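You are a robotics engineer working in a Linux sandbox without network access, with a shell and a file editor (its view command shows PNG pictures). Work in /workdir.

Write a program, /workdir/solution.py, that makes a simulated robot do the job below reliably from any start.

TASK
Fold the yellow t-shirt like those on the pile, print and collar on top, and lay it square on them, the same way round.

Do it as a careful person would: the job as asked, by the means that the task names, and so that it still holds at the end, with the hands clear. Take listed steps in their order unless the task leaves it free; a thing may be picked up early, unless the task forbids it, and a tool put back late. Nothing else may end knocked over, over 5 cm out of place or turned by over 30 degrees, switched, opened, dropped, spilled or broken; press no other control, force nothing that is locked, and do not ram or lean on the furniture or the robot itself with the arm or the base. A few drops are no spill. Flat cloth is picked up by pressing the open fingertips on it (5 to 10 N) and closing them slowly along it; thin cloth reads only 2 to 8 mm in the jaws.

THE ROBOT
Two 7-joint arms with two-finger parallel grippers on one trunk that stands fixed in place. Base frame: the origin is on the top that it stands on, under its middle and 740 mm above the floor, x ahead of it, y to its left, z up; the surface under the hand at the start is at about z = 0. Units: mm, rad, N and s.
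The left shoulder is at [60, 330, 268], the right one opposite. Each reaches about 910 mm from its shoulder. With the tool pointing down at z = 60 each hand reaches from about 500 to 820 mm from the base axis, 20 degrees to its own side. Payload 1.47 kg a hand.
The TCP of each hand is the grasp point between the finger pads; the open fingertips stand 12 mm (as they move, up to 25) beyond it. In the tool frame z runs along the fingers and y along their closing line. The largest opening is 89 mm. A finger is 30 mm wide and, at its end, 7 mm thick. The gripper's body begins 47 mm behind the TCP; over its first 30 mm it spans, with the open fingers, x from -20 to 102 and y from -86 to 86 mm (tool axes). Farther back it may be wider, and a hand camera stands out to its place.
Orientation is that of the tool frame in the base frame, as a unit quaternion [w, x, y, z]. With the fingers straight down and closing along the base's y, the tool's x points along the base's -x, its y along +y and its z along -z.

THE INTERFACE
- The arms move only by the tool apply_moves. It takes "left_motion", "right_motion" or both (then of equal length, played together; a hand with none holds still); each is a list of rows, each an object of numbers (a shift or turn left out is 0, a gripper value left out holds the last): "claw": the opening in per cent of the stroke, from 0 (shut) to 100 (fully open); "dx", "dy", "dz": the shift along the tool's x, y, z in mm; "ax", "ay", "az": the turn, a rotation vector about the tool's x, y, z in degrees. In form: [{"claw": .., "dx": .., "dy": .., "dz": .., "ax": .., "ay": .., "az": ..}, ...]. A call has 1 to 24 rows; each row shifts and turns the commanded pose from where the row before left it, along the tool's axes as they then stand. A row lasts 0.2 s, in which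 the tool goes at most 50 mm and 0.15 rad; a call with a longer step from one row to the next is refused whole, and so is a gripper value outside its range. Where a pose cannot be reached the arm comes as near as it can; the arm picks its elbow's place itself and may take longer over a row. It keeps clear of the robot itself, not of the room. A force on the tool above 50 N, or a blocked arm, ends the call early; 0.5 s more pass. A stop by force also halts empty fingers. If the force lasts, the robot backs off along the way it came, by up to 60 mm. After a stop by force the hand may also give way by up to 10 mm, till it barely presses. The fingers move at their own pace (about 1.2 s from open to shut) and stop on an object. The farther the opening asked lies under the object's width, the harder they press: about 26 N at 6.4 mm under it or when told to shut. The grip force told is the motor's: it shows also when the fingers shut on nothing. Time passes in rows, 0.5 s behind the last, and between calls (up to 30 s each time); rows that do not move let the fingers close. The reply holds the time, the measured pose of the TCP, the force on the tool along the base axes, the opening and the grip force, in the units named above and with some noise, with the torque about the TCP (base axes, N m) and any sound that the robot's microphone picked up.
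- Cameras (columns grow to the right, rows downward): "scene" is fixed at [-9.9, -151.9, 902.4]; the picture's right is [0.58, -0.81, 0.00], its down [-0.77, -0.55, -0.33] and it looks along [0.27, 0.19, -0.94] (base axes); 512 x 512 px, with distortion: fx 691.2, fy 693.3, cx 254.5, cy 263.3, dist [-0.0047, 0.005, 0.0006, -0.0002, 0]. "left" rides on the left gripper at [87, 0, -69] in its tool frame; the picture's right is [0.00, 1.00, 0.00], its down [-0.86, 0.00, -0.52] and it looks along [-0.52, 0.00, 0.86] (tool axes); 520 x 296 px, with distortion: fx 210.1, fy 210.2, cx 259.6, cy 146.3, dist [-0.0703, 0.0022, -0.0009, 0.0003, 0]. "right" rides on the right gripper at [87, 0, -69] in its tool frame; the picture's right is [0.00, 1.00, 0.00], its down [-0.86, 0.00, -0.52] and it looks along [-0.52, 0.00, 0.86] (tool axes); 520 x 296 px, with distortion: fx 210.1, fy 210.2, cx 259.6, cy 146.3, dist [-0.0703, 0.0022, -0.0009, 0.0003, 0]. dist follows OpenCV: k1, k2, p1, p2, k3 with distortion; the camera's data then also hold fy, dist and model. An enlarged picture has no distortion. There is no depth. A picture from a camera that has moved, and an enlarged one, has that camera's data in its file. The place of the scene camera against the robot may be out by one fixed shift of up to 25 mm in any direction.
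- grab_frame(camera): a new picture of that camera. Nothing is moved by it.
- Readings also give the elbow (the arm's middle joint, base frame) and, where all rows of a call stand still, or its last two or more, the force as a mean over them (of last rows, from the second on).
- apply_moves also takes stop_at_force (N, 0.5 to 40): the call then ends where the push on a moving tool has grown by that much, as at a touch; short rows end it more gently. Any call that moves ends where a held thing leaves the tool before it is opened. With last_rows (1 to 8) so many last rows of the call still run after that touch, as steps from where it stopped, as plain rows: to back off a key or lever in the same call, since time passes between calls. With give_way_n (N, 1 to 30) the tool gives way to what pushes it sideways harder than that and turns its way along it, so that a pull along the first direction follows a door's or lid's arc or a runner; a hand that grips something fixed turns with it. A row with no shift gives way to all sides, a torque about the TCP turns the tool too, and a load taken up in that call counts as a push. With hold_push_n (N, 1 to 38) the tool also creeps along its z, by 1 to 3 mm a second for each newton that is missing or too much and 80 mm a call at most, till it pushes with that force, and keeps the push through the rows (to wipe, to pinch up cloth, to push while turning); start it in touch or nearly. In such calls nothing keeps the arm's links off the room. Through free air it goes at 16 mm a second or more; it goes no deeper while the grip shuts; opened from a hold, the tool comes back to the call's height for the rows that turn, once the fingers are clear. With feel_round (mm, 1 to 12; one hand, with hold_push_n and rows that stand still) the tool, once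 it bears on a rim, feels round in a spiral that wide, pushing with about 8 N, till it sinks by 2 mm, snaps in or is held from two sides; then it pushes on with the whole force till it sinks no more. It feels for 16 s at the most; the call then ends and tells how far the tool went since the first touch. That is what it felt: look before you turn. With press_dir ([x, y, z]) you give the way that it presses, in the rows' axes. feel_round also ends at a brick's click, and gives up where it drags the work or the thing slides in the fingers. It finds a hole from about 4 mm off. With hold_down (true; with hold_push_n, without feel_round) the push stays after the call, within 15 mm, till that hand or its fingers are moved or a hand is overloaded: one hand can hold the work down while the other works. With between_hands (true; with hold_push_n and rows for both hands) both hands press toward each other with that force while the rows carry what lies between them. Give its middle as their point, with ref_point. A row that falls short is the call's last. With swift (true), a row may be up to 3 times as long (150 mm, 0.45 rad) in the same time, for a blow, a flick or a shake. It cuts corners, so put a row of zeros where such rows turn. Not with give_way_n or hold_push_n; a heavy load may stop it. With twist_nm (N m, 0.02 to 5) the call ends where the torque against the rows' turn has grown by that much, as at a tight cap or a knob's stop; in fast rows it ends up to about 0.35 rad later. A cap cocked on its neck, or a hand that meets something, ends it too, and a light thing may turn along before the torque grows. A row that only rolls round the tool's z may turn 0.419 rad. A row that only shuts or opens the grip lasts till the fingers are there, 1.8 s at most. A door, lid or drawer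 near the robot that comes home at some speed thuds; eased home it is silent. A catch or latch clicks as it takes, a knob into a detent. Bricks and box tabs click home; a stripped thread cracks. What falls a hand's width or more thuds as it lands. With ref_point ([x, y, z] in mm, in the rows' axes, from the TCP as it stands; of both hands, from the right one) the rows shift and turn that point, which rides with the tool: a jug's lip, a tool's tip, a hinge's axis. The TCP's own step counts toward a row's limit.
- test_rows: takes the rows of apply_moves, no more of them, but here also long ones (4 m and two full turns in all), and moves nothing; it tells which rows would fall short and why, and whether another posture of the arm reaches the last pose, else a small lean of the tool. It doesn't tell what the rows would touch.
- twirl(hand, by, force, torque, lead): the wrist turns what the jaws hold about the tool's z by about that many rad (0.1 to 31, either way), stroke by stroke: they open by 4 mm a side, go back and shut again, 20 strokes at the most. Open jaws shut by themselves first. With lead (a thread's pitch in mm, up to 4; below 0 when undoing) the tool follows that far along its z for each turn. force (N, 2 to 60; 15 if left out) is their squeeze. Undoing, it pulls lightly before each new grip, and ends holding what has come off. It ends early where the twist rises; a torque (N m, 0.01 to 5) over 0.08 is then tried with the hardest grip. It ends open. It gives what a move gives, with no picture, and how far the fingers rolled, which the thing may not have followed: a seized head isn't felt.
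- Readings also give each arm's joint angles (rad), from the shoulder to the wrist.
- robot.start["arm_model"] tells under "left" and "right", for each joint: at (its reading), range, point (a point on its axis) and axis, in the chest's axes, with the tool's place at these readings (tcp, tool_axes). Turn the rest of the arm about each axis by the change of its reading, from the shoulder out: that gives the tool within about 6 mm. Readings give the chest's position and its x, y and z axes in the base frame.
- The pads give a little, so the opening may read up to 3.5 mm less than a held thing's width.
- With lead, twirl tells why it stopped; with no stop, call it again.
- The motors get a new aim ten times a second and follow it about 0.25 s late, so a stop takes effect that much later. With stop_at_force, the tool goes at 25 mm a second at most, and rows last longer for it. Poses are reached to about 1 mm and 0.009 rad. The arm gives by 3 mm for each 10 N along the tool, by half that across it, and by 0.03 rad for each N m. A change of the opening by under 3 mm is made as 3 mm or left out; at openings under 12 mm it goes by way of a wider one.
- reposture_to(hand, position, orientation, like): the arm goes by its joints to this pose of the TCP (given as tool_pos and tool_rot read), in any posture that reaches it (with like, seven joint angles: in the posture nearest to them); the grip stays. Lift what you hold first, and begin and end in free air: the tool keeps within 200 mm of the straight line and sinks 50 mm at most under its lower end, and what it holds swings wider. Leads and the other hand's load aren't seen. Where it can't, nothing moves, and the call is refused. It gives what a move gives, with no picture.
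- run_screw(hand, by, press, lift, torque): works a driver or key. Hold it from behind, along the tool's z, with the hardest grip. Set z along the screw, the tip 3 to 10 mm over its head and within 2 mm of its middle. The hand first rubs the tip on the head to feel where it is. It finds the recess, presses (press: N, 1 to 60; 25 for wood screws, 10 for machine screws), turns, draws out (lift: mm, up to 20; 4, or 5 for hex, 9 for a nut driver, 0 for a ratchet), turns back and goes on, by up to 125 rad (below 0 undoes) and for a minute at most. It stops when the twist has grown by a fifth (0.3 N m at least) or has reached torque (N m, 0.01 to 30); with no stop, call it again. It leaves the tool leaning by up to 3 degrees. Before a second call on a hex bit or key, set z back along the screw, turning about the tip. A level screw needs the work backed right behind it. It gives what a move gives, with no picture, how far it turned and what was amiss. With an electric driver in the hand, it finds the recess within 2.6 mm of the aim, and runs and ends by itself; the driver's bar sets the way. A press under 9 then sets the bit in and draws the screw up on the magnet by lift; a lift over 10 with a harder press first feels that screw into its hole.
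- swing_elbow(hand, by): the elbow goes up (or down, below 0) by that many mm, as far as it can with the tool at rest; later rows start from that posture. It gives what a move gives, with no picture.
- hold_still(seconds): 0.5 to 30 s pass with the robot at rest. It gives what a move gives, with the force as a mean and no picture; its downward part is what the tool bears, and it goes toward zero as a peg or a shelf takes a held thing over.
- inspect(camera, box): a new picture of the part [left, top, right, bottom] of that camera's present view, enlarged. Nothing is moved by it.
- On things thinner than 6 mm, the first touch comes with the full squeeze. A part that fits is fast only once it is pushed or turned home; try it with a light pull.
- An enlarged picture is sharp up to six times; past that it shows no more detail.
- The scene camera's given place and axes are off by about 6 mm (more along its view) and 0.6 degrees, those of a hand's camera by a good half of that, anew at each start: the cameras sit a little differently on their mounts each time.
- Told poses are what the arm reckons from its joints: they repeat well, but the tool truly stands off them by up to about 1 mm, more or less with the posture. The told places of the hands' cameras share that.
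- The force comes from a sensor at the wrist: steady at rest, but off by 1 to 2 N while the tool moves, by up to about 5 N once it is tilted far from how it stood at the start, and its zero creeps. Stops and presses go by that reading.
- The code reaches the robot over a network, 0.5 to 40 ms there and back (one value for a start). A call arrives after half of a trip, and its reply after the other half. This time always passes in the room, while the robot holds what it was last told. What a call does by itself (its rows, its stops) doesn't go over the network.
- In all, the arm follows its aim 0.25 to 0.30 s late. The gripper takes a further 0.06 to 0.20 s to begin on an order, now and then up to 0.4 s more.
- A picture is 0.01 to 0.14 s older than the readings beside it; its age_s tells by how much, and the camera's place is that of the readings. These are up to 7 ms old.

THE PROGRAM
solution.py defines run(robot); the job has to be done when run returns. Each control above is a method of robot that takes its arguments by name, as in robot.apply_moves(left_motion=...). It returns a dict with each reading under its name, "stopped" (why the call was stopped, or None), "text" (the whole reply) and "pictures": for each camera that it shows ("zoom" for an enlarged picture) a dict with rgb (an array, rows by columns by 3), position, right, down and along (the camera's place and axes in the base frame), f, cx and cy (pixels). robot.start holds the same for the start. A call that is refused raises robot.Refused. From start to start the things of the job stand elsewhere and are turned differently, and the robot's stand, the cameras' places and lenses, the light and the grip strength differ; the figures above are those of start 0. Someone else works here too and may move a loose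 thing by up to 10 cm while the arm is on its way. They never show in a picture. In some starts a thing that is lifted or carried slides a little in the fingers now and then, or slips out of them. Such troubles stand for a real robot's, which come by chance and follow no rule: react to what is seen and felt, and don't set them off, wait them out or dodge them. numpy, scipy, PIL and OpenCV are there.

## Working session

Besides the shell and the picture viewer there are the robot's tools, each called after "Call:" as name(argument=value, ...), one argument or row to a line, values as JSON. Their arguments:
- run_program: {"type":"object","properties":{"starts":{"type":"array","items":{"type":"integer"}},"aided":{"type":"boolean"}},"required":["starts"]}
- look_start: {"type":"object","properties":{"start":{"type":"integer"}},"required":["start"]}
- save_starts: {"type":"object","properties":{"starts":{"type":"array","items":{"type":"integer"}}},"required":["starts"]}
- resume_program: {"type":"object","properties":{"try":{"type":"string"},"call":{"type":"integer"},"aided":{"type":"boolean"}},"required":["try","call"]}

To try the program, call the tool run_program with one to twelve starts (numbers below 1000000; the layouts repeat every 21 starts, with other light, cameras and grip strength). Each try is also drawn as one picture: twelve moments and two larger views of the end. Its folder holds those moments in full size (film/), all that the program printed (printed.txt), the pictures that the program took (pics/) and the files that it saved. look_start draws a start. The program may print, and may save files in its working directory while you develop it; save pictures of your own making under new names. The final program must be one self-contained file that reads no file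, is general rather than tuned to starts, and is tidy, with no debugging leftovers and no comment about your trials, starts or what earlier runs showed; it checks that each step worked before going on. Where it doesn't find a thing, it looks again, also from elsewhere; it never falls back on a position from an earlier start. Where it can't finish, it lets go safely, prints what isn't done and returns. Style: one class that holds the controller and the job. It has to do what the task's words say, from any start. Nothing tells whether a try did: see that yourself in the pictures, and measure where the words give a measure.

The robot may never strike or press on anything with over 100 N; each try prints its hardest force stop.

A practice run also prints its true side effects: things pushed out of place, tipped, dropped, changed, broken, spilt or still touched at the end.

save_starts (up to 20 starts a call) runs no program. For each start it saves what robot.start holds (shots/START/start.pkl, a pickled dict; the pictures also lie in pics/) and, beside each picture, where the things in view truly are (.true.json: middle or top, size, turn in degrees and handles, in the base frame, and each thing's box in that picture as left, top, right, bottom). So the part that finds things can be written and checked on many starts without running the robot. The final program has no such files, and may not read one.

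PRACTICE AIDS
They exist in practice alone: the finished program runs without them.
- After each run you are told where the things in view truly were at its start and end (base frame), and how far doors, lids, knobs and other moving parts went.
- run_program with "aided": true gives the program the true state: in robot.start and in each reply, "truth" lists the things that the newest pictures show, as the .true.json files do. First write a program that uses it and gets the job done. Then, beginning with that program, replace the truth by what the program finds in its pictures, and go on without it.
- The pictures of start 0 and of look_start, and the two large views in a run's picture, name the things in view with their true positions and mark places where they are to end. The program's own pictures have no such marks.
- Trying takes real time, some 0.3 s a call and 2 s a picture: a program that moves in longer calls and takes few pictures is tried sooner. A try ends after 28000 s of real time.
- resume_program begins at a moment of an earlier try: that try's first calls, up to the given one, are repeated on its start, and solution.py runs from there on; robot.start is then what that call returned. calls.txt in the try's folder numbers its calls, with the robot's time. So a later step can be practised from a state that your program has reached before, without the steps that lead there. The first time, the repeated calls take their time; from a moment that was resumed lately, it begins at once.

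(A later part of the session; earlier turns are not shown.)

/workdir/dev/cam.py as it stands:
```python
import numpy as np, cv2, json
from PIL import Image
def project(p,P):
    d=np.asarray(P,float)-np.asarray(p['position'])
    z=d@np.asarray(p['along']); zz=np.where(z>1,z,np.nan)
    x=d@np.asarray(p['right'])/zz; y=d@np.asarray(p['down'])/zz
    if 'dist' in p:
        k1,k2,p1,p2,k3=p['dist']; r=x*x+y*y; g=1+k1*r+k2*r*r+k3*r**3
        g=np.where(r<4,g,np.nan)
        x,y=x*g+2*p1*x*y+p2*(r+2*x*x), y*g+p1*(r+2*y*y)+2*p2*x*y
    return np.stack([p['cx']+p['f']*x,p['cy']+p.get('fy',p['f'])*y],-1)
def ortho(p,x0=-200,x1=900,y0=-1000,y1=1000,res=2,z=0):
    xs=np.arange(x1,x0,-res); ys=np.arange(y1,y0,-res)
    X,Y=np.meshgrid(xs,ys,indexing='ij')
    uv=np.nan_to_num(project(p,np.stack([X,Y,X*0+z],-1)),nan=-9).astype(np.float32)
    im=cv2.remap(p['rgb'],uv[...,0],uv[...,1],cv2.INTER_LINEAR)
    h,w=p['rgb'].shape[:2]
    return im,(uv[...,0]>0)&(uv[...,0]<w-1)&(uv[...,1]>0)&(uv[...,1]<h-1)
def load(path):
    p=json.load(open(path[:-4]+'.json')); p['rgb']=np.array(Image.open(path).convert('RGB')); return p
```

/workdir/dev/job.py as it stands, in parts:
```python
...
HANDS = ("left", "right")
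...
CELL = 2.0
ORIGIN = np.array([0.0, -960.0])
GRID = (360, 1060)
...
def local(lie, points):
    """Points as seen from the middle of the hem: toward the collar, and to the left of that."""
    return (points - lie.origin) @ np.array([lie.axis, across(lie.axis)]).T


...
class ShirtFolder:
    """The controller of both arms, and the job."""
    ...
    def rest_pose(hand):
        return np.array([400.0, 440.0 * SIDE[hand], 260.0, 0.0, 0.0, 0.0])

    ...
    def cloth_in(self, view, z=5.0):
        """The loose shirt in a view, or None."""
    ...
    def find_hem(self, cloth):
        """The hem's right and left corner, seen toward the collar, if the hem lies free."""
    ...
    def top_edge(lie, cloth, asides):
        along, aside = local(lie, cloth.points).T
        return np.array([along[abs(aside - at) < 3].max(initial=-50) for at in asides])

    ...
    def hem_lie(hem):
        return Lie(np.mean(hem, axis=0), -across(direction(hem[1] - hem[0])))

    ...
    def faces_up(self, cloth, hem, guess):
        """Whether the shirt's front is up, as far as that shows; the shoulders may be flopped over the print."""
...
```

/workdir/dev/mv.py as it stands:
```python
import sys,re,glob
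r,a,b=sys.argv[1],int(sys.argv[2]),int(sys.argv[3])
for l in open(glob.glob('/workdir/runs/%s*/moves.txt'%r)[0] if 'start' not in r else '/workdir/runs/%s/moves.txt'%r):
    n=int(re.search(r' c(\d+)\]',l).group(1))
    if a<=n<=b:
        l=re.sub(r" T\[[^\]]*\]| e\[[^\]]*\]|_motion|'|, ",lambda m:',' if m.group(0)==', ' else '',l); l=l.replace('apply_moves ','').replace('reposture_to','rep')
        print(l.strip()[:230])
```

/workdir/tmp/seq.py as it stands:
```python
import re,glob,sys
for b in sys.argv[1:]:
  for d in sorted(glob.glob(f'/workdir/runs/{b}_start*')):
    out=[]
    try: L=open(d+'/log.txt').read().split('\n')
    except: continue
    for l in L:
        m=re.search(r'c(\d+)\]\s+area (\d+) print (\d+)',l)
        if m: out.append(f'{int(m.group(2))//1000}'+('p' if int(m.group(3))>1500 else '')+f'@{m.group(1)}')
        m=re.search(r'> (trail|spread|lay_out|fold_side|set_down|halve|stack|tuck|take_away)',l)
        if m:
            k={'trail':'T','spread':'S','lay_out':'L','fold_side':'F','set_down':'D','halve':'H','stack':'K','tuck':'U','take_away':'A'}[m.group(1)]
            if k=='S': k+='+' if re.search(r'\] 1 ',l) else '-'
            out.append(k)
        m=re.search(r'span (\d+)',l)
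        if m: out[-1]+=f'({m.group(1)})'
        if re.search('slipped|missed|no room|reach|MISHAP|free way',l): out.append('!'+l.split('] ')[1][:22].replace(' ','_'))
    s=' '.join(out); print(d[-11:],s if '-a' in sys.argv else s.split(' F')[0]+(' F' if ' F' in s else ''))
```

View /workdir/runs/050_start82/film.png

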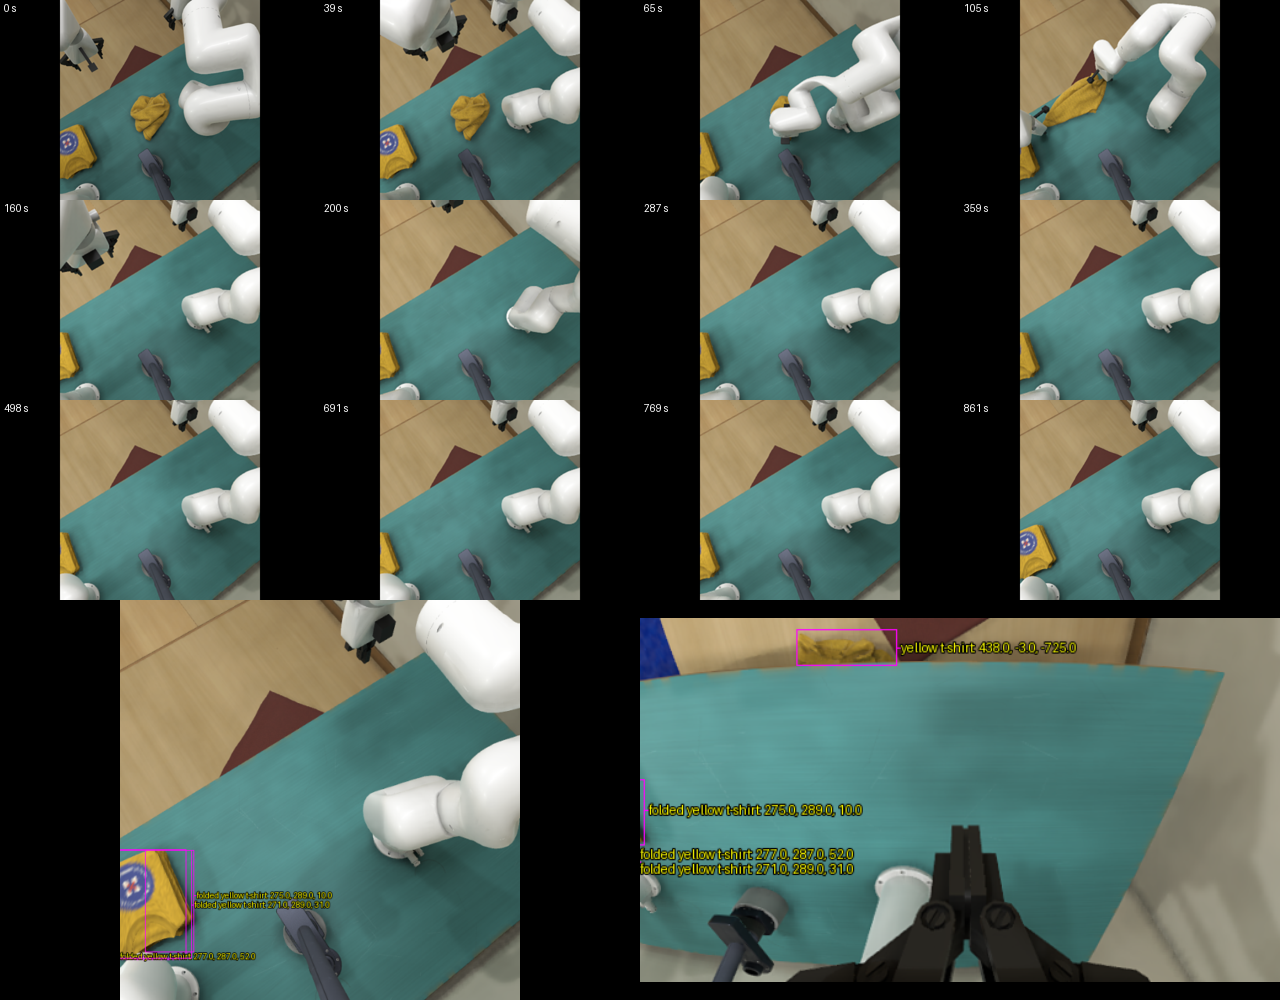

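View /workdir/tmp/b.png

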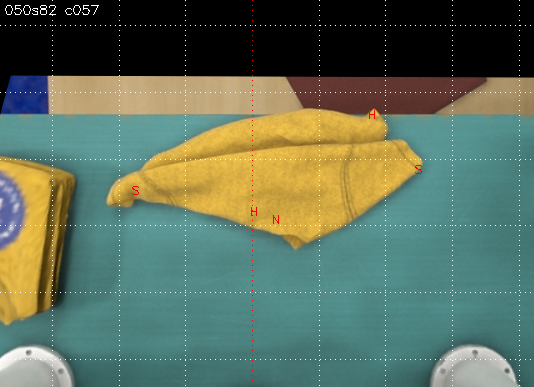

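```bash
cd /workdir && python tmp/seq.py 046 047 | grep -E "start(36|57|61|55|34)"; python dev/snaps.py 050_start78:70,85,100,119,135,137,151 box=40,560,-420,380 res=2
```

```text
046_start34 34@32 T 61@48 S+(463) 89@63 L 135@81 F
046_start36 34@32 T 47@46 T 45@58 S+(480) 70@73 S-(480) 101@88 L 132@107 F
047_start55 34@32 T 55@48 S+(451) 94@63 L 143@79 F
047_start57 34@32 T 52@44 S+(469) 67@59 S-(337) 57@74 S+(281) 53@90 S-(373) 61@105 T 52@117 T 57@131 S+(480) 68@146 S-(400) 100@161 L 123@183 S-(340)
047_start61 34@33 34@43 T 54@58 S+(474) 80@73 L 137@93 F
```

View /workdir/tmp/a.png

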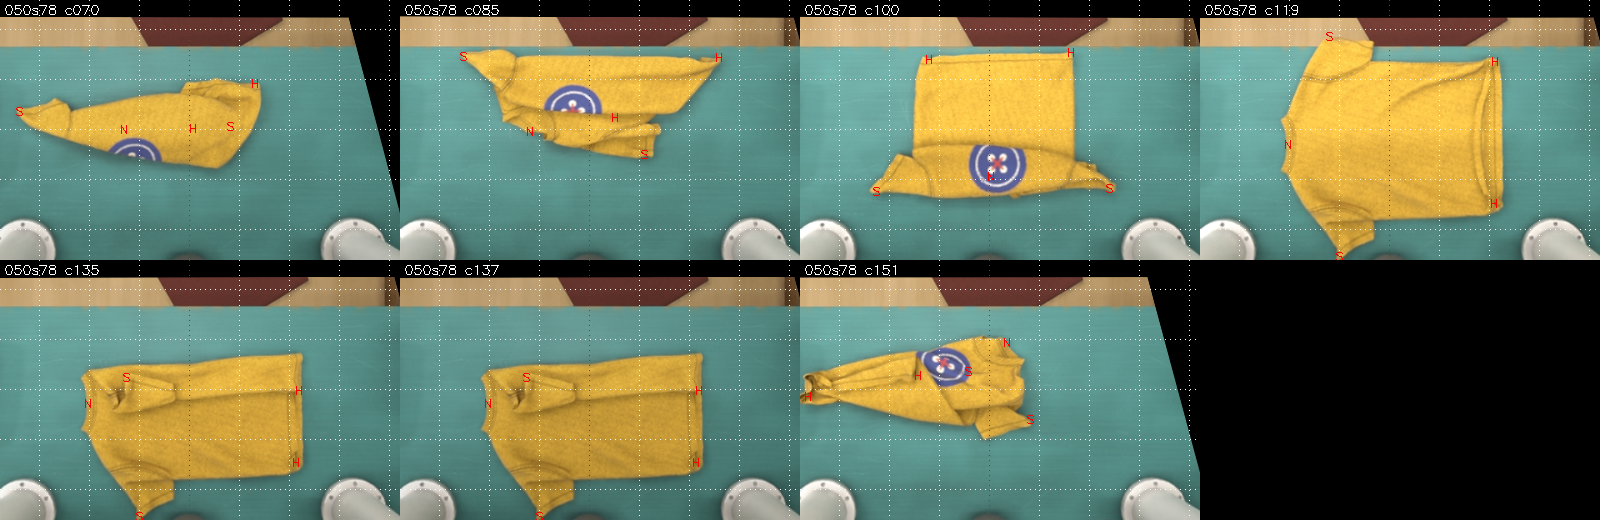

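```bash
cd /workdir && python dev/snaps.py 050_start66:60,75,90,103,118,135,151 050_start74:60,75,90,107,122,141,157 box=60,620,-420,380 res=2
```

```text
(no output)
```

View /workdir/tmp/a.png

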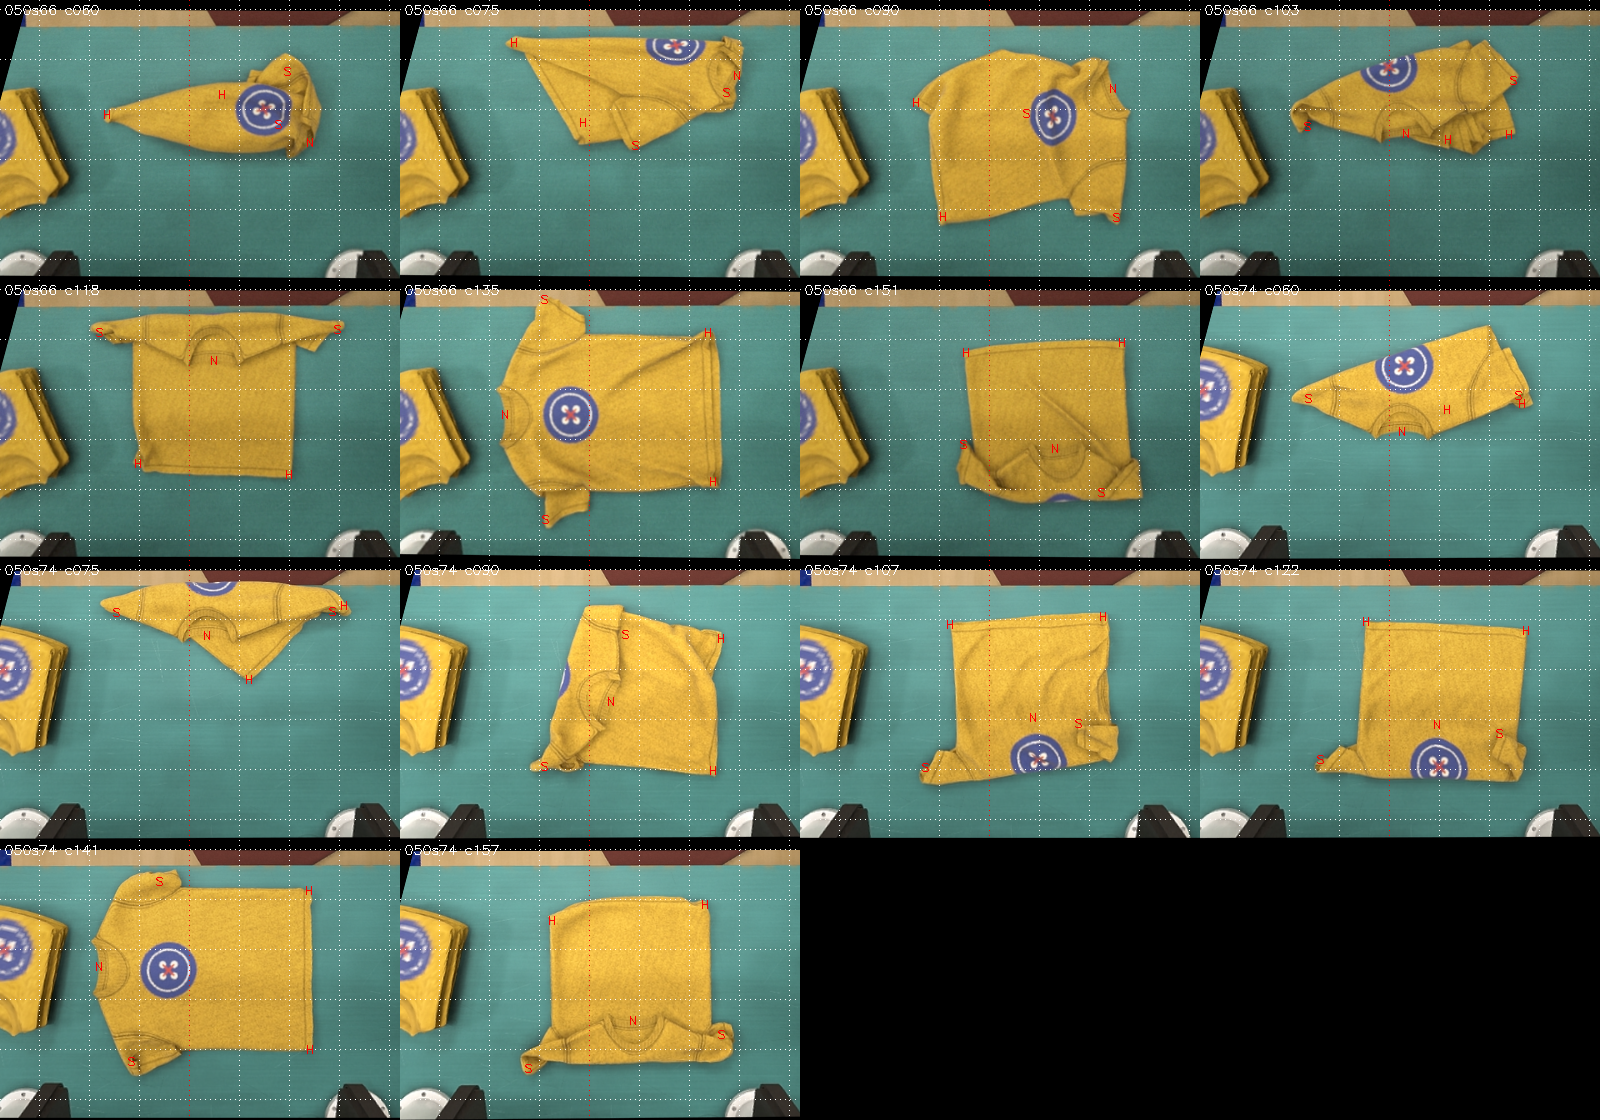

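```bash
cd /workdir && grep -v "true \[" runs/050_start74/log.txt | cut -c1-220 | sed -n 8,70p
```

```text
[213s t=53 c36]   grip [6.9]
[518s t=67 c40] > see_shirt
[540s t=75 c47]   area 65628 print 3184
[540s t=75 c47] > trail [ 304. -108.]
[540s t=75 c47] > pinch 50 plans 0/0.00
[604s t=84 c51]   grip [5.0]
[785s t=97 c55] > see_shirt
[795s t=103 c60]   area 60736 print 5268
[795s t=103 c60] > spread [array([388., 194.]), array([ 376., -282.])] 1 True
[796s t=103 c60] > pinch plans 2/0.00
[843s t=113 c65]   grip [5.6, 5.0]
[900s t=116 c66] > stretch 25.674856313101657
[934s t=118 c67]   span 477.0 stopped in row 3 (right hand): the force on the tool changed by as much as was asked; the commanded pose now lies on the row's line, as far along as the tool got
[1075s t=126 c70] > see_shirt
[1085s t=132 c75]   area 50132 print 1136
[1085s t=132 c75] > spread [array([ 382., -120.]), array([534., 178.])] -1 False
[1086s t=132 c75] > pinch plans 2/0.00
[1141s t=142 c80]   grip [5.3, 2.3]
[1210s t=145 c81] > stretch 92.85153351028794
[1242s t=147 c82]   span 350.0 stopped in row 4 (left hand): the force on the tool changed by as much as was asked; the commanded pose now lies on the row's line, as far along as the tool got
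[1357s t=155 c85] > see_shirt
[1367s t=162 c90]   area 94496 print 416
[1367s t=162 c90] > lay_out [array([532.7,  15.9]), array([ 472.6, -266.6])] True
[1368s t=162 c90] > pinch 40 [-1.  0.] plans 7/0.00
[1433s t=176 c95]   grip [6.3, 3.3]
[1824s t=197 c102] > see_shirt
[1834s t=203 c107]   area 99116 print 4232
[1834s t=203 c107] > spread [array([182., 138.]), array([ 232., -250.])] -1 True
[1835s t=203 c107] > pinch plans 6/0.13
[1897s t=214 c112]   grip [5.3, 5.9]
[1977s t=218 c113] > stretch 65.27052435971294
[2020s t=220 c114]   span 395.0 stopped in row 4 (left hand): the force on the tool changed by as much as was asked; the commanded pose now lies on the row's line, as far along as the tool got
[2186s t=228 c117] > see_shirt
[2197s t=234 c122]   area 100860 print 4376
[2197s t=234 c122] > lay_out [array([496.1,  48.3]), array([ 477.9, -271.1])] False
[2198s t=234 c122] > pinch 40 [-1.  0.] plans 9/0.04
[2248s t=245 c127]   grip [3.6, 3.3]
[2587s t=268 c136] > see_shirt
[2597s t=273 c141]   area 141260 print 6376
[2597s t=273 c141] > lay_out [array([ 523.1, -235.9]), array([ 202.6, -242.1])] True
[2597s t=273 c141] > spread [array([548., 114.]), array([154., 116.])] -1 True
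[2598s t=273 c141] > pinch plans 3/0.01
[2697s t=287 c147]   grip [5.0, 4.3]
[2798s t=291 c148] > stretch 63.96775790378456
[2834s t=292 c149]   span 391.0 stopped in row 3 (left hand): the force on the tool changed by as much as was asked; the commanded pose now lies on the row's line, as far along as the tool got
[2989s t=301 c152] > see_shirt
[3008s t=308 c157]   area 108692 print 0
[3008s t=308 c157] > lay_out [array([488.5,  82.9]), array([ 510.1, -235. ])] False
[3009s t=308 c157] > pinch 40 [-1. -0.] plans 9/0.04
[3075s t=319 c162]   grip [4.3, 5.0]
[3406s t=340 c170] Traceback (most recent call last):
  File "solution.py", line 10, in run
    try: j.run()
         ~~~~~^^
  File "/workdir/dev/job.py", line 1625, in run
    self.fold_and_stack()
    ~~~~~~~~~~~~~~~~~~~^^
  File "/workdir/dev/job.py", line 1609, in fold_and_stack
    cloth, packet = self.fold()
                    ~~~~~~~~~^^
  File "/workdir/dev/job.py", line 1596, in fold
    _, lie = self.fold_sides(*self.flatten())
                              ~~~~~~~~~~~~^^
```

```bash
cd /workdir && python dev/snaps.py 050_start70:32,45,58,71,86,101,114,129 050_start64:30,47,81,93,106,121,136,152 box=60,700,-420,380 res=2; grep -v "true \[" runs/050_start64/log.txt | cut -c1-200 | head -50
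```

```text
[1s t=1 c1] > find_pile
[66s t=35 c24] calibrated right 4 [163.8 -67.8  59.1  -1.5  -1.4  -4.4] [-1.2  0.4  2. ] [3.9]
[70s t=36 c27]   pile Pile(centre=array([202.1, -78.4]), collar=np.float64(-11.309928894042969), length=np.float64(215.01545967425045), width=np.float64(183.2113097112336), top=np.float64(59.104361953
[70s t=36 c27] > see_shirt
[77s t=39 c30]   area 35592 print 0
[81s t=39 c30] > take_away [array([208., 211.])] 0.0 [[(array([ 360. , -408.4]), 520), (array([ 360. , -408.4]), 70)]]
[81s t=39 c30] > pinch 50 plans 0/0.00
[218s t=49 c34]   grip [4.9]
[218s t=49 c34] > set_down [[(array([ 360. , -408.4]), 520), (array([ 360. , -408.4]), 70)]]
[844s t=66 c43] > see_shirt plans 1/0.00
[865s t=70 c47]   area 24720 print 0
[871s t=70 c47] > shove 25 ('left', array([ 207.9, -182.2,   -7.4,  258.7,    6. ,    0. ]), array([0, 1])) plans 32/0.20 28/0.33
[959s t=106 c54] > check_pile
[1001s t=130 c74] calibrated left 5 [260.7 424.5  60.4  -0.8   3.6   0.9] [-2.6  0.8 -0.1] [3.8]
[1009s t=135 c77]   pile Pile(centre=array([299.6, 412.9]), collar=np.float64(-9.462326049804688), length=np.float64(215.01545967425045), width=np.float64(183.2113097112336), top=np.float64(59.1043619
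[1009s t=135 c77] > see_shirt
[1018s t=140 c81]   area 24740 print 0
[1018s t=140 c81] > trail [ 296. -342.]
[1019s t=140 c81] > pinch 50 plans 1/0.00
[1171s t=151 c85]   grip [6.4]
[1411s t=165 c89] > see_shirt
[1420s t=170 c93]   area 54924 print 0
[1420s t=170 c93] > trail [ 436. -164.]
[1421s t=170 c93] > pinch 50 plans 0/0.00
[1495s t=182 c98]   grip [4.3]
[1743s t=195 c102] > see_shirt
[1764s t=201 c106]   area 57108 print 0
[1764s t=201 c106] > spread [array([372., 292.]), array([ 468., -116.])] 1 False
[1765s t=201 c106] > pinch plans 2/0.00
[1842s t=212 c111]   grip [7.2, 2.9]
[1941s t=215 c112] > stretch 54.53413168254892
[2033s t=218 c113]   span 429.0 stopped in row 5 (right hand): the force on the tool changed by as much as was asked; the commanded pose now lies on the row's line, as far along as the tool got
[2184s t=225 c116] > see_shirt
[2199s t=232 c121]   area 90628 print 0
[2199s t=232 c121] > spread [array([306., -96.]), array([568., 248.])] -1 False
[2200s t=232 c121] > pinch plans 2/0.00
[2326s t=246 c126]   grip [3.5, 5.5]
[2387s t=249 c127] > stretch 47.49642808845027
[2423s t=251 c128]   span 438.0 stopped in row 4 (right hand): the force on the tool changed by as much as was asked; the commanded pose now lies on the row's line, as far along as the tool got
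[2549s t=259 c131] > see_shirt
[2560s t=264 c136]   area 114756 print 4812
[2560s t=264 c136] > lay_out [array([ 486.1, -170.6]), array([ 200.7, -215.8])] True
[2560s t=264 c136] > spread [array([512., 168.]), array([204., 214.])] -1 True
[2561s t=264 c136] > pinch plans 6/0.11
[2620s t=278 c142]   grip [3.5, 2.0]
[2698s t=282 c143] > stretch 104.96184177585383
[2729s t=283 c144]   span 311.0 stopped in row 4 (left hand): the force on the tool changed by as much as was asked; the commanded pose now lies on the row's line, as far along as the tool got
[2899s t=292 c147] > see_shirt
[2915s t=300 c152]   area 91224 print 0
[2915s t=300 c152] > lay_out [array([466.8, 199.9]), array([ 510.7, -125.9])] False
```

View /workdir/tmp/a.png

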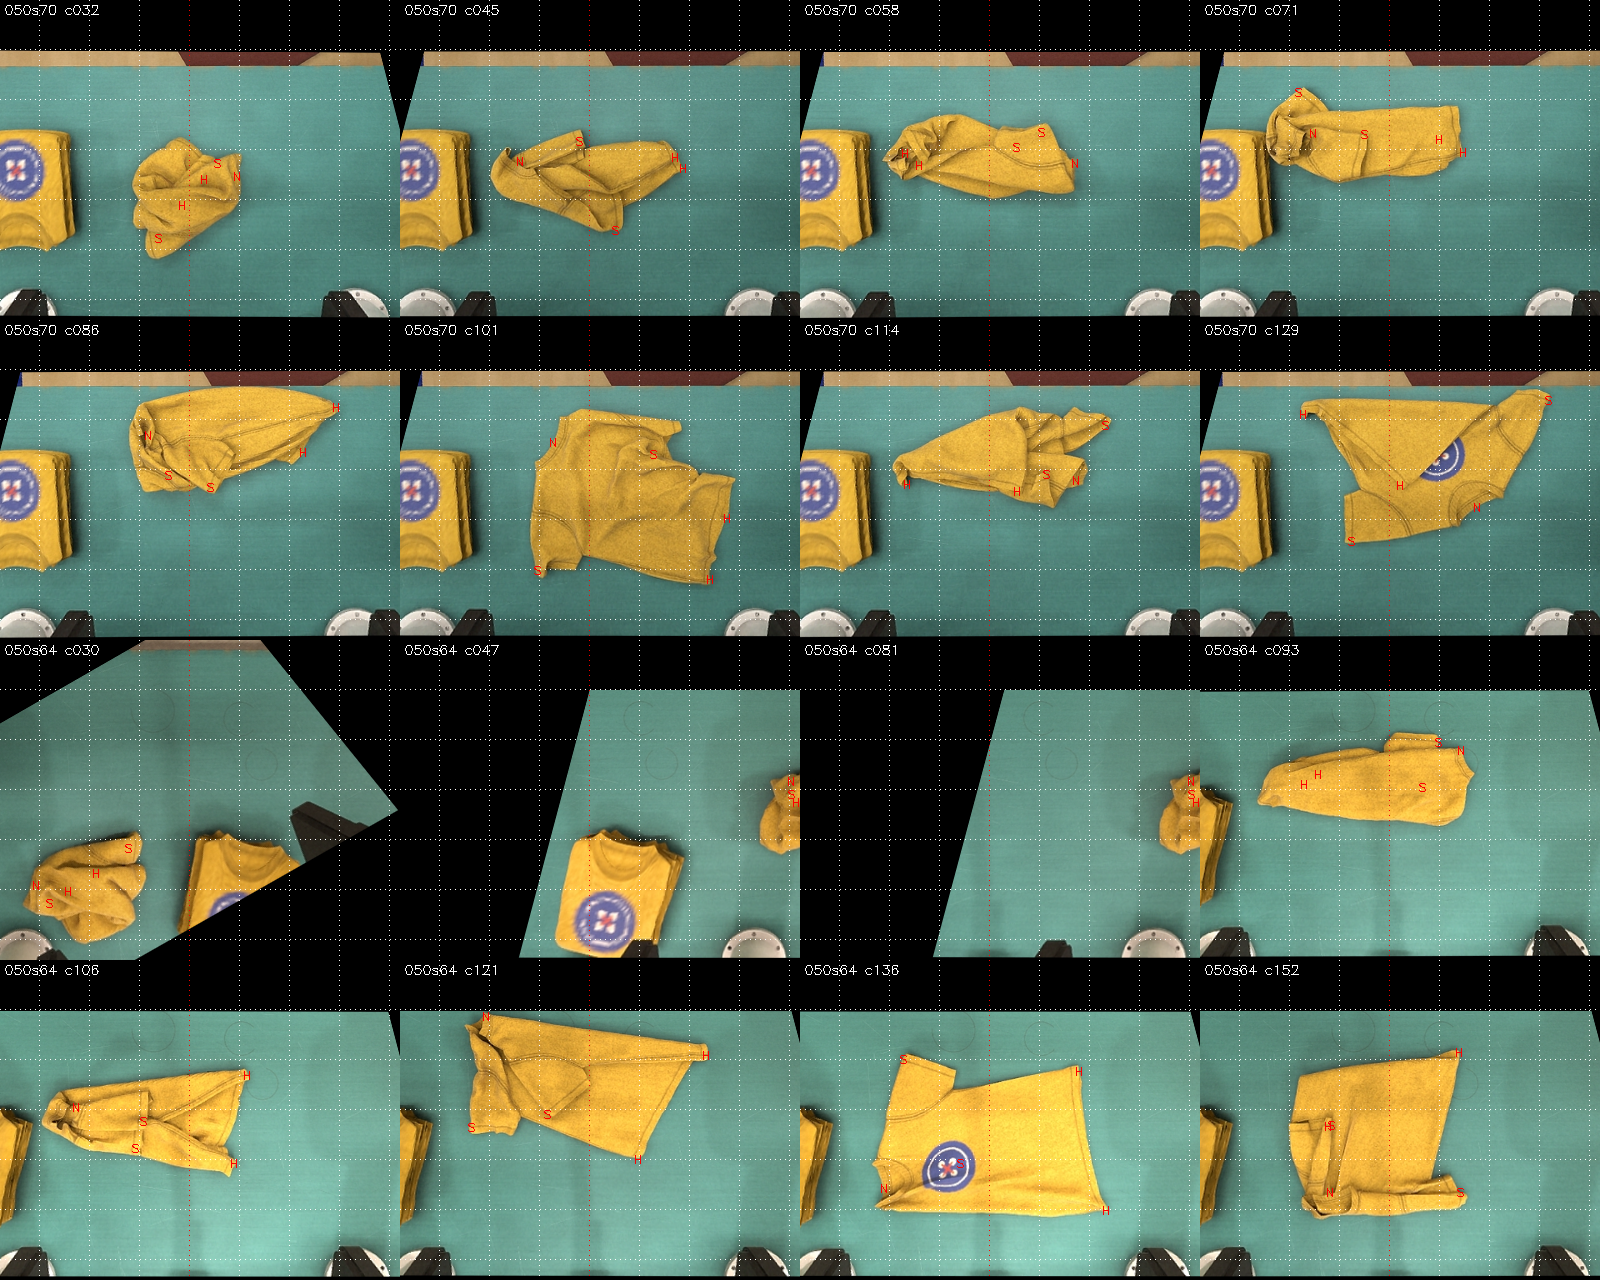

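```bash
cd /workdir && cat > dev/load.py <<'E'
import sys,glob,pickle; sys.path.insert(0,'/workdir/dev')
from job import *
np.set_printoptions(precision=1,suppress=True,linewidth=200)
def load(run,n,z=5.0):
    d=pickle.load(open(glob.glob('/workdir/runs/%s/snap_%03d.pkl'%(run,n))[0],'rb'))
    j=ShirtFolder.__new__(ShirtFolder); j.cells=ORIGIN+CELL*np.moveaxis(np.indices(GRID),0,-1)
    j.far,j.ends,j.pile=d['far'],d['ends'],d['pile']; j.misses=0; j.home=None; j.barred=set(); j.mounts={}; j.holding=set(); j.stacked=False
    j.aim={h:j.rest_pose(h) for h in HANDS}
    t=next((t for t in d['truth'] or [] if 'own_corners' in t),None)
    return j,j.cloth_in(d.get('view') or [d['picture']],z),t
E
python - <<'E'
import sys; sys.path.insert(0,'/workdir/dev')
from load import *
for run,n in (('050_start74',122),('050_start74',107),('050_start66',118),('050_start66',151)):
    j,c,t=load(run,n); hem=j.find_hem(c); lie=j.hem_lie(hem)
    print(run,n,hem,j.top_edge(lie,c,[0]),len(c.printed),local(lie,c.printed).min(0) if len(c.printed) else None,j.faces_up(c,hem,False),t['own_corners'],t['neck'])
E
grep -v "true \[" runs/050_start77/log.txt | cut -c1-200 | sed -n 28,60p; python dev/mv.py 050_start77 138 152 | cut -c1-250
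```

```text
050_start74 122 [array([496.1,  48.3]), array([ 477.9, -271.1])] [271.5] 1094 [225.2 -52.3] False [[479.0, -271.0, 2.0], [497.0, 50.0, 8.0], [222.0, 139.0, 5.0], [274.0, -219.0, 30.0]] [292.0, -93.0, 2.0]
050_start74 107 [array([493.7,  77.8]), array([ 517.3, -233.6])] [304.5] 1058 [235.1 -55.9] True [[507.0, -225.0, 17.0], [492.0, 81.0, 2.0], [206.0, 130.0, 7.0], [293.0, -177.0, 38.0]] [305.0, -84.0, 2.0]
050_start66 118 [array([ 227.8, -202.4]), array([240.7, 107.5])] [316.1] 0 None False [[231.0, -196.0, 2.0], [254.0, 106.0, 7.0], [516.0, 182.0, 13.0], [521.0, -294.0, 15.0]] [460.0, -47.0, 6.0]
050_start66 151 [array([487.9,  49.7]), array([ 498.4, -265. ])] [305.4] 74 [303.9   6. ] False [[476.0, 50.0, 2.0], [495.0, -263.0, 13.0], [195.0, -223.0, 25.0], [292.0, 53.0, 1.0]] [284.0, -129.0, 6.0]
[1401s t=156 c82] > see_shirt
[1413s t=163 c87]   area 102192 print 0
[1413s t=163 c87] > lay_out [array([424.6, 186.5]), array([ 480.8, -116.3])] False
[1414s t=163 c87] > pinch 40 [-1. -0.] plans 10/0.06
[1476s t=175 c92]   grip [2.9, 3.1]
[1753s t=197 c100] > see_shirt
[1765s t=204 c105]   area 134288 print 0
[1765s t=204 c105] > fold_side Lie(origin=array([ 328.9, -210.3]), axis=array([0., 1.])) -1
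[1765s t=204 c105] > pinch 40 [-1.  0.] plans 6/0.04
[1814s t=213 c110]   grip [2.9, 4.1]
[1854s t=215 c112] crease right [ 16.2 125.9] 110.92599673128106 86.5447328762581
[1857s t=215 c113] crease left [358.6 145.5] 102.74620427232308 91.5447328762581
[1932s t=220 c116] > see_shirt
[1942s t=227 c121]   area 106152 print 0
[1942s t=227 c121] > fold_side Lie(origin=array([ 328.9, -210.3]), axis=array([0., 1.])) 1
[1942s t=227 c121] > pinch 40 [ 1. -0.] plans 8/0.10
[1994s t=238 c126]   grip [3.1, 4.1]
[2037s t=240 c128] crease right [ 14.3 128.8] 113.56876401802771 86.5447328762581
[2041s t=240 c129] crease left [351.2 159. ] 111.30633013244345 91.5447328762581
[2114s t=245 c132] > see_shirt
[2126s t=252 c137]   area 76448 print 0
[2126s t=252 c137] strip [84. 88. 89. 91. 90. 90. 91. 91. 89. 88. 88. 89.] [92. 90. 89. 89. 90. 90. 91. 91. 90. 90. 88. 87.]
[2126s t=252 c137] strip widths [-3.1  1. ] length 433.9534477038572 neck 7.022782155176287
[2132s t=254 c140] > halve Lie(origin=array([ 335.6, -217.2]), axis=array([0., 1.]))
[2132s t=254 c140] halve [414.1 408.3] [-58.2  72.7]
[2133s t=254 c140] > pinch 46 [-0. -1.] 5.0 plans 22/0.12 19/0.01
[2194s t=271 c146]   grip [3.1, 1.2]
[2308s t=276 c147] MISHAP the cloth slipped out
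[2356s t=278 c149] > see_shirt
[2378s t=286 c154]   area 37976 print 5544
[2378s t=286 c154] > trail [420.  -6.]
[2379s t=286 c154] > pinch 50 plans 0/0.00
[2458s t=297 c159]   grip [7.9]
[2129s t=254 c138] rep {hand: left} l:[276,168,290,0,-12,0] F[0.0,0.1,0.3] o88.8 q3=-0.0 r:[401,-440,261,0,0,0] F[0.0,0.0,-0.7] o30.7 q3=-0.0
[2140s t=260 c141] rep {hand: left} l:[228,173,110,179,-12,0] F[0.1,0.3,0.4] o88.8 q3=-0.0 r:[401,-440,261,0,0,0] F[0.0,-0.2,-0.7] o30.7 q3=-0.0
[2143s t=263 c142] rep {hand: right} l:[228,173,110,179,-12,0] F[0.2,0.4,0.3] o88.8 q3=-0.0 r:[420,-220,280,-1,0,0] F[0.1,-0.2,-0.6] o30.7 q3=0.0
[2146s t=265 c143] rep {hand: right} l:[228,173,110,179,-12,0] F[0.3,0.3,0.4] o88.8 q3=-0.0 r:[459,197,109,-1,0,0] F[0.1,-0.2,-0.4] o30.7 q3=0.0
[2149s t=267 c144] {left: 1,right: 1} l:[228,173,110,179,-12,0] F[0.3,0.3,0.5] o40.3 q3=-0.0 r:[459,198,110,-1,0,0] F[-0.1,-0.3,-0.6] o40.8 q3=0.0
[2158s t=269 c145] {left: 5,right: 5} l:[269,192,14,179,-12,6] F[0.0,0.1,0.7] o40.8 q3=-0.2 r:[400,196,19,-1,24,-6] F[-0.1,0.1,-1.1] o40.8 q3=0.1
[2194s t=271 c146] {left: 7,right: 7,hold_push_n: 7.0} l:[268,170,7,179,-12,6] F[-0.3,2.1,5.7] o3.1 q3=-0.2 r:[397,176,13,-1,24,-6] F[0.5,0.4,-0.1] o1.2 q3=0.1
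[2308s t=276 c147] {left: 20,right: 20} l:[261,-189,27,179,0,-12] F[-0.3,0.5,0.2] o3.1 q3=0.4 r:[394,-197,28,14,12,24] F[0.1,0.3,-0.7] o0.0 q3=-0.1 stopped in row 20 (right hand): the held thing left the tool; the commanded pose i
[2339s t=277 c148] {left: 3,right: 3} l:[261,-189,27,179,0,-12] F[-0.1,0.3,0.3] o35.3 q3=0.4 r:[394,-197,28,14,12,24] F[0.1,0.3,-0.6] o36.0 q3=-0.1
[2356s t=278 c149] {left: 2,right: 2} l:[261,-188,107,179,0,-12] F[0.1,0.6,-0.4] o35.3 q3=0.4 r:[394,-198,109,14,12,24] F[0.6,-0.2,-0.5] o36.0 q3=-0.1
[2369s t=280 c150] rep {hand: right} l:[261,-189,107,179,0,-12] F[0.0,0.4,0.4] o35.3 q3=0.4 r:[401,-439,259,0,0,0] F[0.2,-0.1,-0.2] o36.0 q3=-0.0
[2373s t=284 c151] rep {hand: left} l:[362,-4,480,0,-12,0] F[-0.1,0.3,0.5] o35.3 q3=0.0 r:[401,-439,259,0,0,0] F[0.2,-0.1,-0.3] o36.0 q3=-0.0
[2376s t=286 c152] {left: 1} l:[362,-4,480,0,-12,0] F[0.2,0.3,0.5] o88.3 q3=0.0 r:[401,-439,259,0,0,0] F[0.2,-0.1,-0.2] o36.0 q3=-0.0
```

```bash
cd /workdir && cat > tmp/pinches.py <<'E'
import re,glob,sys
what=sys.argv[1]
for d in sorted(glob.glob('/workdir/runs/04[2-9]_*')+glob.glob('/workdir/runs/05*')):
    try: L=open(d+'/log.txt').read().split('\n'); M=open(d+'/moves.txt').read().split('\n')
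    except: continue
    for i,l in enumerate(L):
        if '> '+what in l:
            g=[x for x in L[i:i+6] if 'grip' in x]
            c0=int(re.search(r' c(\d+)\]',l).group(1))
            m=[x for x in M if 'hold_push' in x and int(re.search(r' c(\d+)\]',x).group(1))>c0]
            if not m: continue
            k=M.index(m[0]); nxt=M[k+1] if k+1<len(M) else ''
            f=lambda s:re.findall(r'([lr]):\[([^]]*)\] F\[([^]]*)\] T\[[^]]*\] o([\d.]+)',s)
            print(d[14:].ljust(12),*[f'{h}[{p}] Fz{F.split(",")[2]} o{o}>{o2}'.replace(', ',',').ljust(48) for (h,p,F,o),(_,_,_,o2) in zip(f(m[0]),f(nxt))])
E
python tmp/pinches.py halve; python tmp/pinches.py stack | tail -14
```

```text
042_start0   l[444,-186,6,3,12,0] Fz 6.9 o2.7>2.3             r[308,-194,3,-177,0,0] Fz 8.6 o4.3>3.9          
042_start10  l[282,164,2,180,0,0] Fz 7.2 o2.2>35.1            r[421,164,5,0,12,1] Fz 7.8 o0.0>35.9            
042_start10  l[284,154,2,179,0,0] Fz 7.0 o3.0>35.5            r[422,159,5,0,12,0] Fz 6.2 o0.0>35.9            
042_start10  l[280,141,4,180,0,0] Fz 7.4 o3.7>3.7             r[420,154,6,0,12,1] Fz 6.4 o2.2>2.2             
042_start13  l[245,183,5,-178,-12,0] Fz 7.0 o2.4>2.4          r[381,191,6,2,24,0] Fz 6.5 o2.0>1.6             
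042_start2   l[286,193,5,-180,-12,0] Fz 7.0 o2.0>2.0          r[425,196,9,-14,24,0] Fz 7.0 o1.7>1.7           
042_start3   l[295,152,2,177,0,0] Fz 5.2 o2.5>2.5             r[433,155,6,-3,11,0] Fz 7.7 o2.5>2.5            
042_start5   l[307,131,3,178,0,0] Fz 7.8 o0.4>35.2            r[445,134,6,-2,12,0] Fz 7.8 o1.1>35.2           
042_start5   l[304,128,4,177,0,0] Fz 6.2 o1.5>1.1             r[444,133,6,-3,11,0] Fz 7.2 o2.0>2.0            
042_start6   l[279,190,4,180,-11,0] Fz 6.9 o2.1>35.2          r[415,196,7,0,24,0] Fz 7.1 o0.0>36.1            
042_start6   l[276,176,6,-180,-12,0] Fz 8.1 o3.9>3.7          r[412,189,9,0,24,0] Fz 6.7 o2.1>1.6             
042_start8   l[302,-148,3,-178,0,0] Fz 8.0 o0.0>35.9          r[428,-149,8,2,23,0] Fz 6.7 o1.9>35.9           
042_start8   l[439,-141,4,3,0,0] Fz 7.9 o4.8>4.4              r[303,-143,6,152,12,0] Fz 6.4 o3.3>3.0          
042_start9   l[400,167,4,8,0,0] Fz 6.5 o2.4>2.4               r[259,161,5,-171,12,0] Fz 6.4 o2.0>2.0          
046_start21  l[412,-149,5,-1,0,19] Fz 2.4 o3.6>3.6            r[332,-82,52,146,13,-27] Fz -4.7 o4.1>4.1       
046_start29  l[429,-131,6,-1,12,19] Fz 3.9 o3.2>3.2           r[283,-128,5,179,0,-19] Fz 3.2 o2.4>2.0         
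046_start30  l[298,163,5,-1,0,-19] Fz 8.4 o12.3>12.0          r[442,168,8,-2,12,-16] Fz 4.0 o11.6>11.2        
046_start34  l[274,171,8,176,-12,19] Fz 7.9 o12.8>11.9        r[394,169,10,-4,24,-15] Fz 2.0 o11.6>11.6       
047_start42  l[272,-217,5,-3,0,20] Fz 3.2 o5.7>3.5            r[397,-221,6,12,12,19] Fz 1.5 o4.1>4.1          
047_start44  l[294,168,4,180,0,6] Fz 3.9 o4.3>4.1             r[428,160,7,0,12,-11] Fz 2.7 o3.2>2.0           
047_start46  l[303,123,4,178,0,8] Fz 3.0 o4.7>3.6             r[433,123,6,-2,12,-20] Fz 3.3 o3.9>3.1          
047_start48  l[302,170,5,177,0,6] Fz 5.3 o4.4>4.0             r[436,169,6,-3,12,-10] Fz 5.1 o6.4>4.4          
047_start50  l[430,-150,6,-1,11,14] Fz 3.0 o3.9>3.5           r[284,-144,4,179,0,-6] Fz 5.2 o4.7>3.9          
047_start55  l[257,152,3,179,0,4] Fz 5.4 o4.8>4.0             r[389,159,6,-1,12,-18] Fz 3.2 o4.0>4.0          
047_start58  l[278,155,3,-179,0,6] Fz 5.4 o4.9>4.1            r[418,157,9,1,12,-14] Fz 3.4 o3.2>2.9           
047_start61  l[190,156,6,2,12,-6] Fz 4.3 o4.8>4.0             r[332,166,8,2,24,-16] Fz 3.0 o2.9>2.9           
047_start62  l[271,156,7,2,12,-20] Fz 1.8 o4.5>3.5            r[413,151,5,-13,12,-16] Fz 4.1 o6.1>4.0         
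048_start58  l[279,156,3,-179,0,6] Fz 5.4 o4.3>4.1            r[420,158,8,1,12,-14] Fz 3.3 o3.2>3.2           
049_start58  l[279,156,3,-179,0,6] Fz 5.7 o4.1>4.1            r[418,158,7,1,12,-14] Fz 3.4 o4.1>2.9           
050_start72  l[278,158,7,1,12,-20] Fz 2.0 o5.3>4.1            r[424,167,10,1,24,-2] Fz 2.1 o2.4>2.4           
050_start73  l[283,141,3,-180,0,6] Fz 3.7 o6.5>5.6            r[416,148,6,0,12,-16] Fz 2.4 o4.0>3.1           
050_start75  l[281,-219,5,-3,0,20] Fz 3.5 o3.6>3.2            r[425,-218,8,-3,12,20] Fz 2.0 o4.4>4.0          
050_start77  l[268,170,7,179,-12,6] Fz 5.7 o3.1>3.1           r[397,176,13,-1,24,-6] Fz -0.1 o1.2>0.0         
050_start80  l[273,161,9,0,12,-20] Fz 0.8 o2.8>2.8            r[419,173,8,1,24,-2] Fz 3.9 o2.5>2.5            
050_start81  l[282,166,8,-1,12,-20] Fz 1.7 o3.2>3.2           r[421,175,10,-16,24,-6] Fz 3.7 o5.2>3.6         
047_start44  l[282,-172,8,2,-1,20] Fz 3.9 o8.4>8.4            r[430,-170,12,1,12,20] Fz 1.1 o9.2>8.0          
047_start46  l[290,-225,11,2,0,18] Fz 6.3 o8.8>8.1            r[441,-217,9,2,12,20] Fz 1.0 o3.9>3.9           
047_start48  l[284,-168,8,-4,0,20] Fz 3.7 o8.0>7.6            r[433,-176,8,-4,12,20] Fz 3.4 o5.2>4.0          
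047_start50  l[283,198,10,-14,0,-20] Fz 2.6 o8.6>7.4          r[424,203,10,0,12,-4] Fz 5.5 o6.6>6.2           
047_start55  l[260,-183,8,0,0,20] Fz 3.9 o8.0>7.2             r[395,-184,10,0,12,20] Fz 2.6 o7.2>7.2          
047_start58  l[279,-190,6,4,0,20] Fz 2.8 o6.4>6.4             r[424,-178,13,4,12,20] Fz 2.8 o6.7>6.4          
047_start61  l[206,-179,9,0,0,20] Fz 4.3 o8.3>8.0             r[344,-177,11,0,12,20] Fz 1.6 o7.2>6.7          
047_start62  l[288,-188,10,2,0,20] Fz 5.4 o8.3>7.7            r[434,-181,11,3,12,20] Fz 1.5 o5.1>4.5          
049_start58  l[286,-188,7,4,0,20] Fz 3.3 o7.5>7.2             r[420,-180,15,4,12,20] Fz 3.4 o6.7>6.4          
050_start72  l[295,-187,9,2,-12,20] Fz 3.7 o8.0>7.1           r[424,-183,11,2,12,20] Fz 4.8 o7.7>7.7          
050_start73  l[288,-203,9,1,-12,20] Fz 2.5 o7.1>6.8           r[418,-201,12,1,12,20] Fz 3.4 o6.5>5.9          
050_start75  l[288,136,11,-15,0,-20] Fz 4.4 o6.0>5.2          r[427,133,10,-1,12,-16] Fz 4.8 o6.4>6.0         
050_start80  l[288,-176,11,0,-12,20] Fz 4.6 o7.2>6.8          r[419,-177,11,-1,12,20] Fz 4.6 o7.2>6.5         
050_start81  l[293,-172,9,-5,-12,20] Fz 3.5 o8.0>7.6          r[423,-182,10,-5,11,20] Fz 3.1 o5.2>4.8         
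```

```bash
cd /workdir && python dev/ends.py 050_start72 050_start73 050_start75 050_start80 050_start81; grep -hE "packet|square|picks" runs/050_*/log.txt | cut -c1-200
```

```text
    cloth, packet = self.fold()
    cloth, packet = self.fold()
    cloth, packet = self.fold()
[2328s t=271 c154] packet [4.7 5.3] crooked -2.177165556603162 print [64.6  3.8] neck -1.787935235179674
[2328s t=271 c154] picks 191.69930009196244 [-68.9  65.1] 222.6161433909998
[3166s t=371 c195] square [ 7.4  5.7 -3.   9.9] short [ 2.1 -9. ] print off [-0.8  5.2]
[1829s t=260 c139] packet [-12.1   0.2] crooked -1.3330276723495382 print [61.4  5. ] neck 2.904171056961154
[1829s t=260 c139] picks 186.30371319570403 [-68.3  65.7] 205.30371319570403
[2509s t=313 c168] square [ 2.2 -1.1  7.2  4.2] short [1.2 8.9] print off [-5.3  8. ]
    cloth, packet = self.fold()
[2206s t=272 c149] packet [-1.2  6.3] crooked -1.4551470640404847 print [69.6  6. ] neck 3.4060428983464774
[2206s t=272 c149] picks 193.40199771742047 [-67.  67.] 216.6543059540758
[3029s t=330 c183] square [11.2 11.5 -0.1 -2.5] short [-5.7  2.7] print off [-5.2 -5.4]
    cloth, packet = self.fold()
    cloth, packet = self.fold()
[2419s t=300 c156] packet [-7.2 15.3] crooked -4.26481573418583 print [52.9  3.8] neck -13.700805432571457
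[2419s t=300 c156] picks 192.03640454044464 [-72.  62.] 212.10940655756346
[3223s t=355 c186] square [ 1.8  9.4 -1.5  7.7] short [ 4.7 -0.5] print off [-11.   -5.7]
[3584s t=362 c194] packet [ 0.5 -1.7] crooked 0.028673638538344752 print [62.6  4.6] neck 1.165702885117831
[3584s t=362 c194] picks 190.62263237569525 [-66.1  67.9] 218.80161278939158
[4031s t=410 c223] square [ 9.1 13.9 -3.9 -0.7] short [ 3.3 -7. ] print off [ -2.1 -11.5]
```

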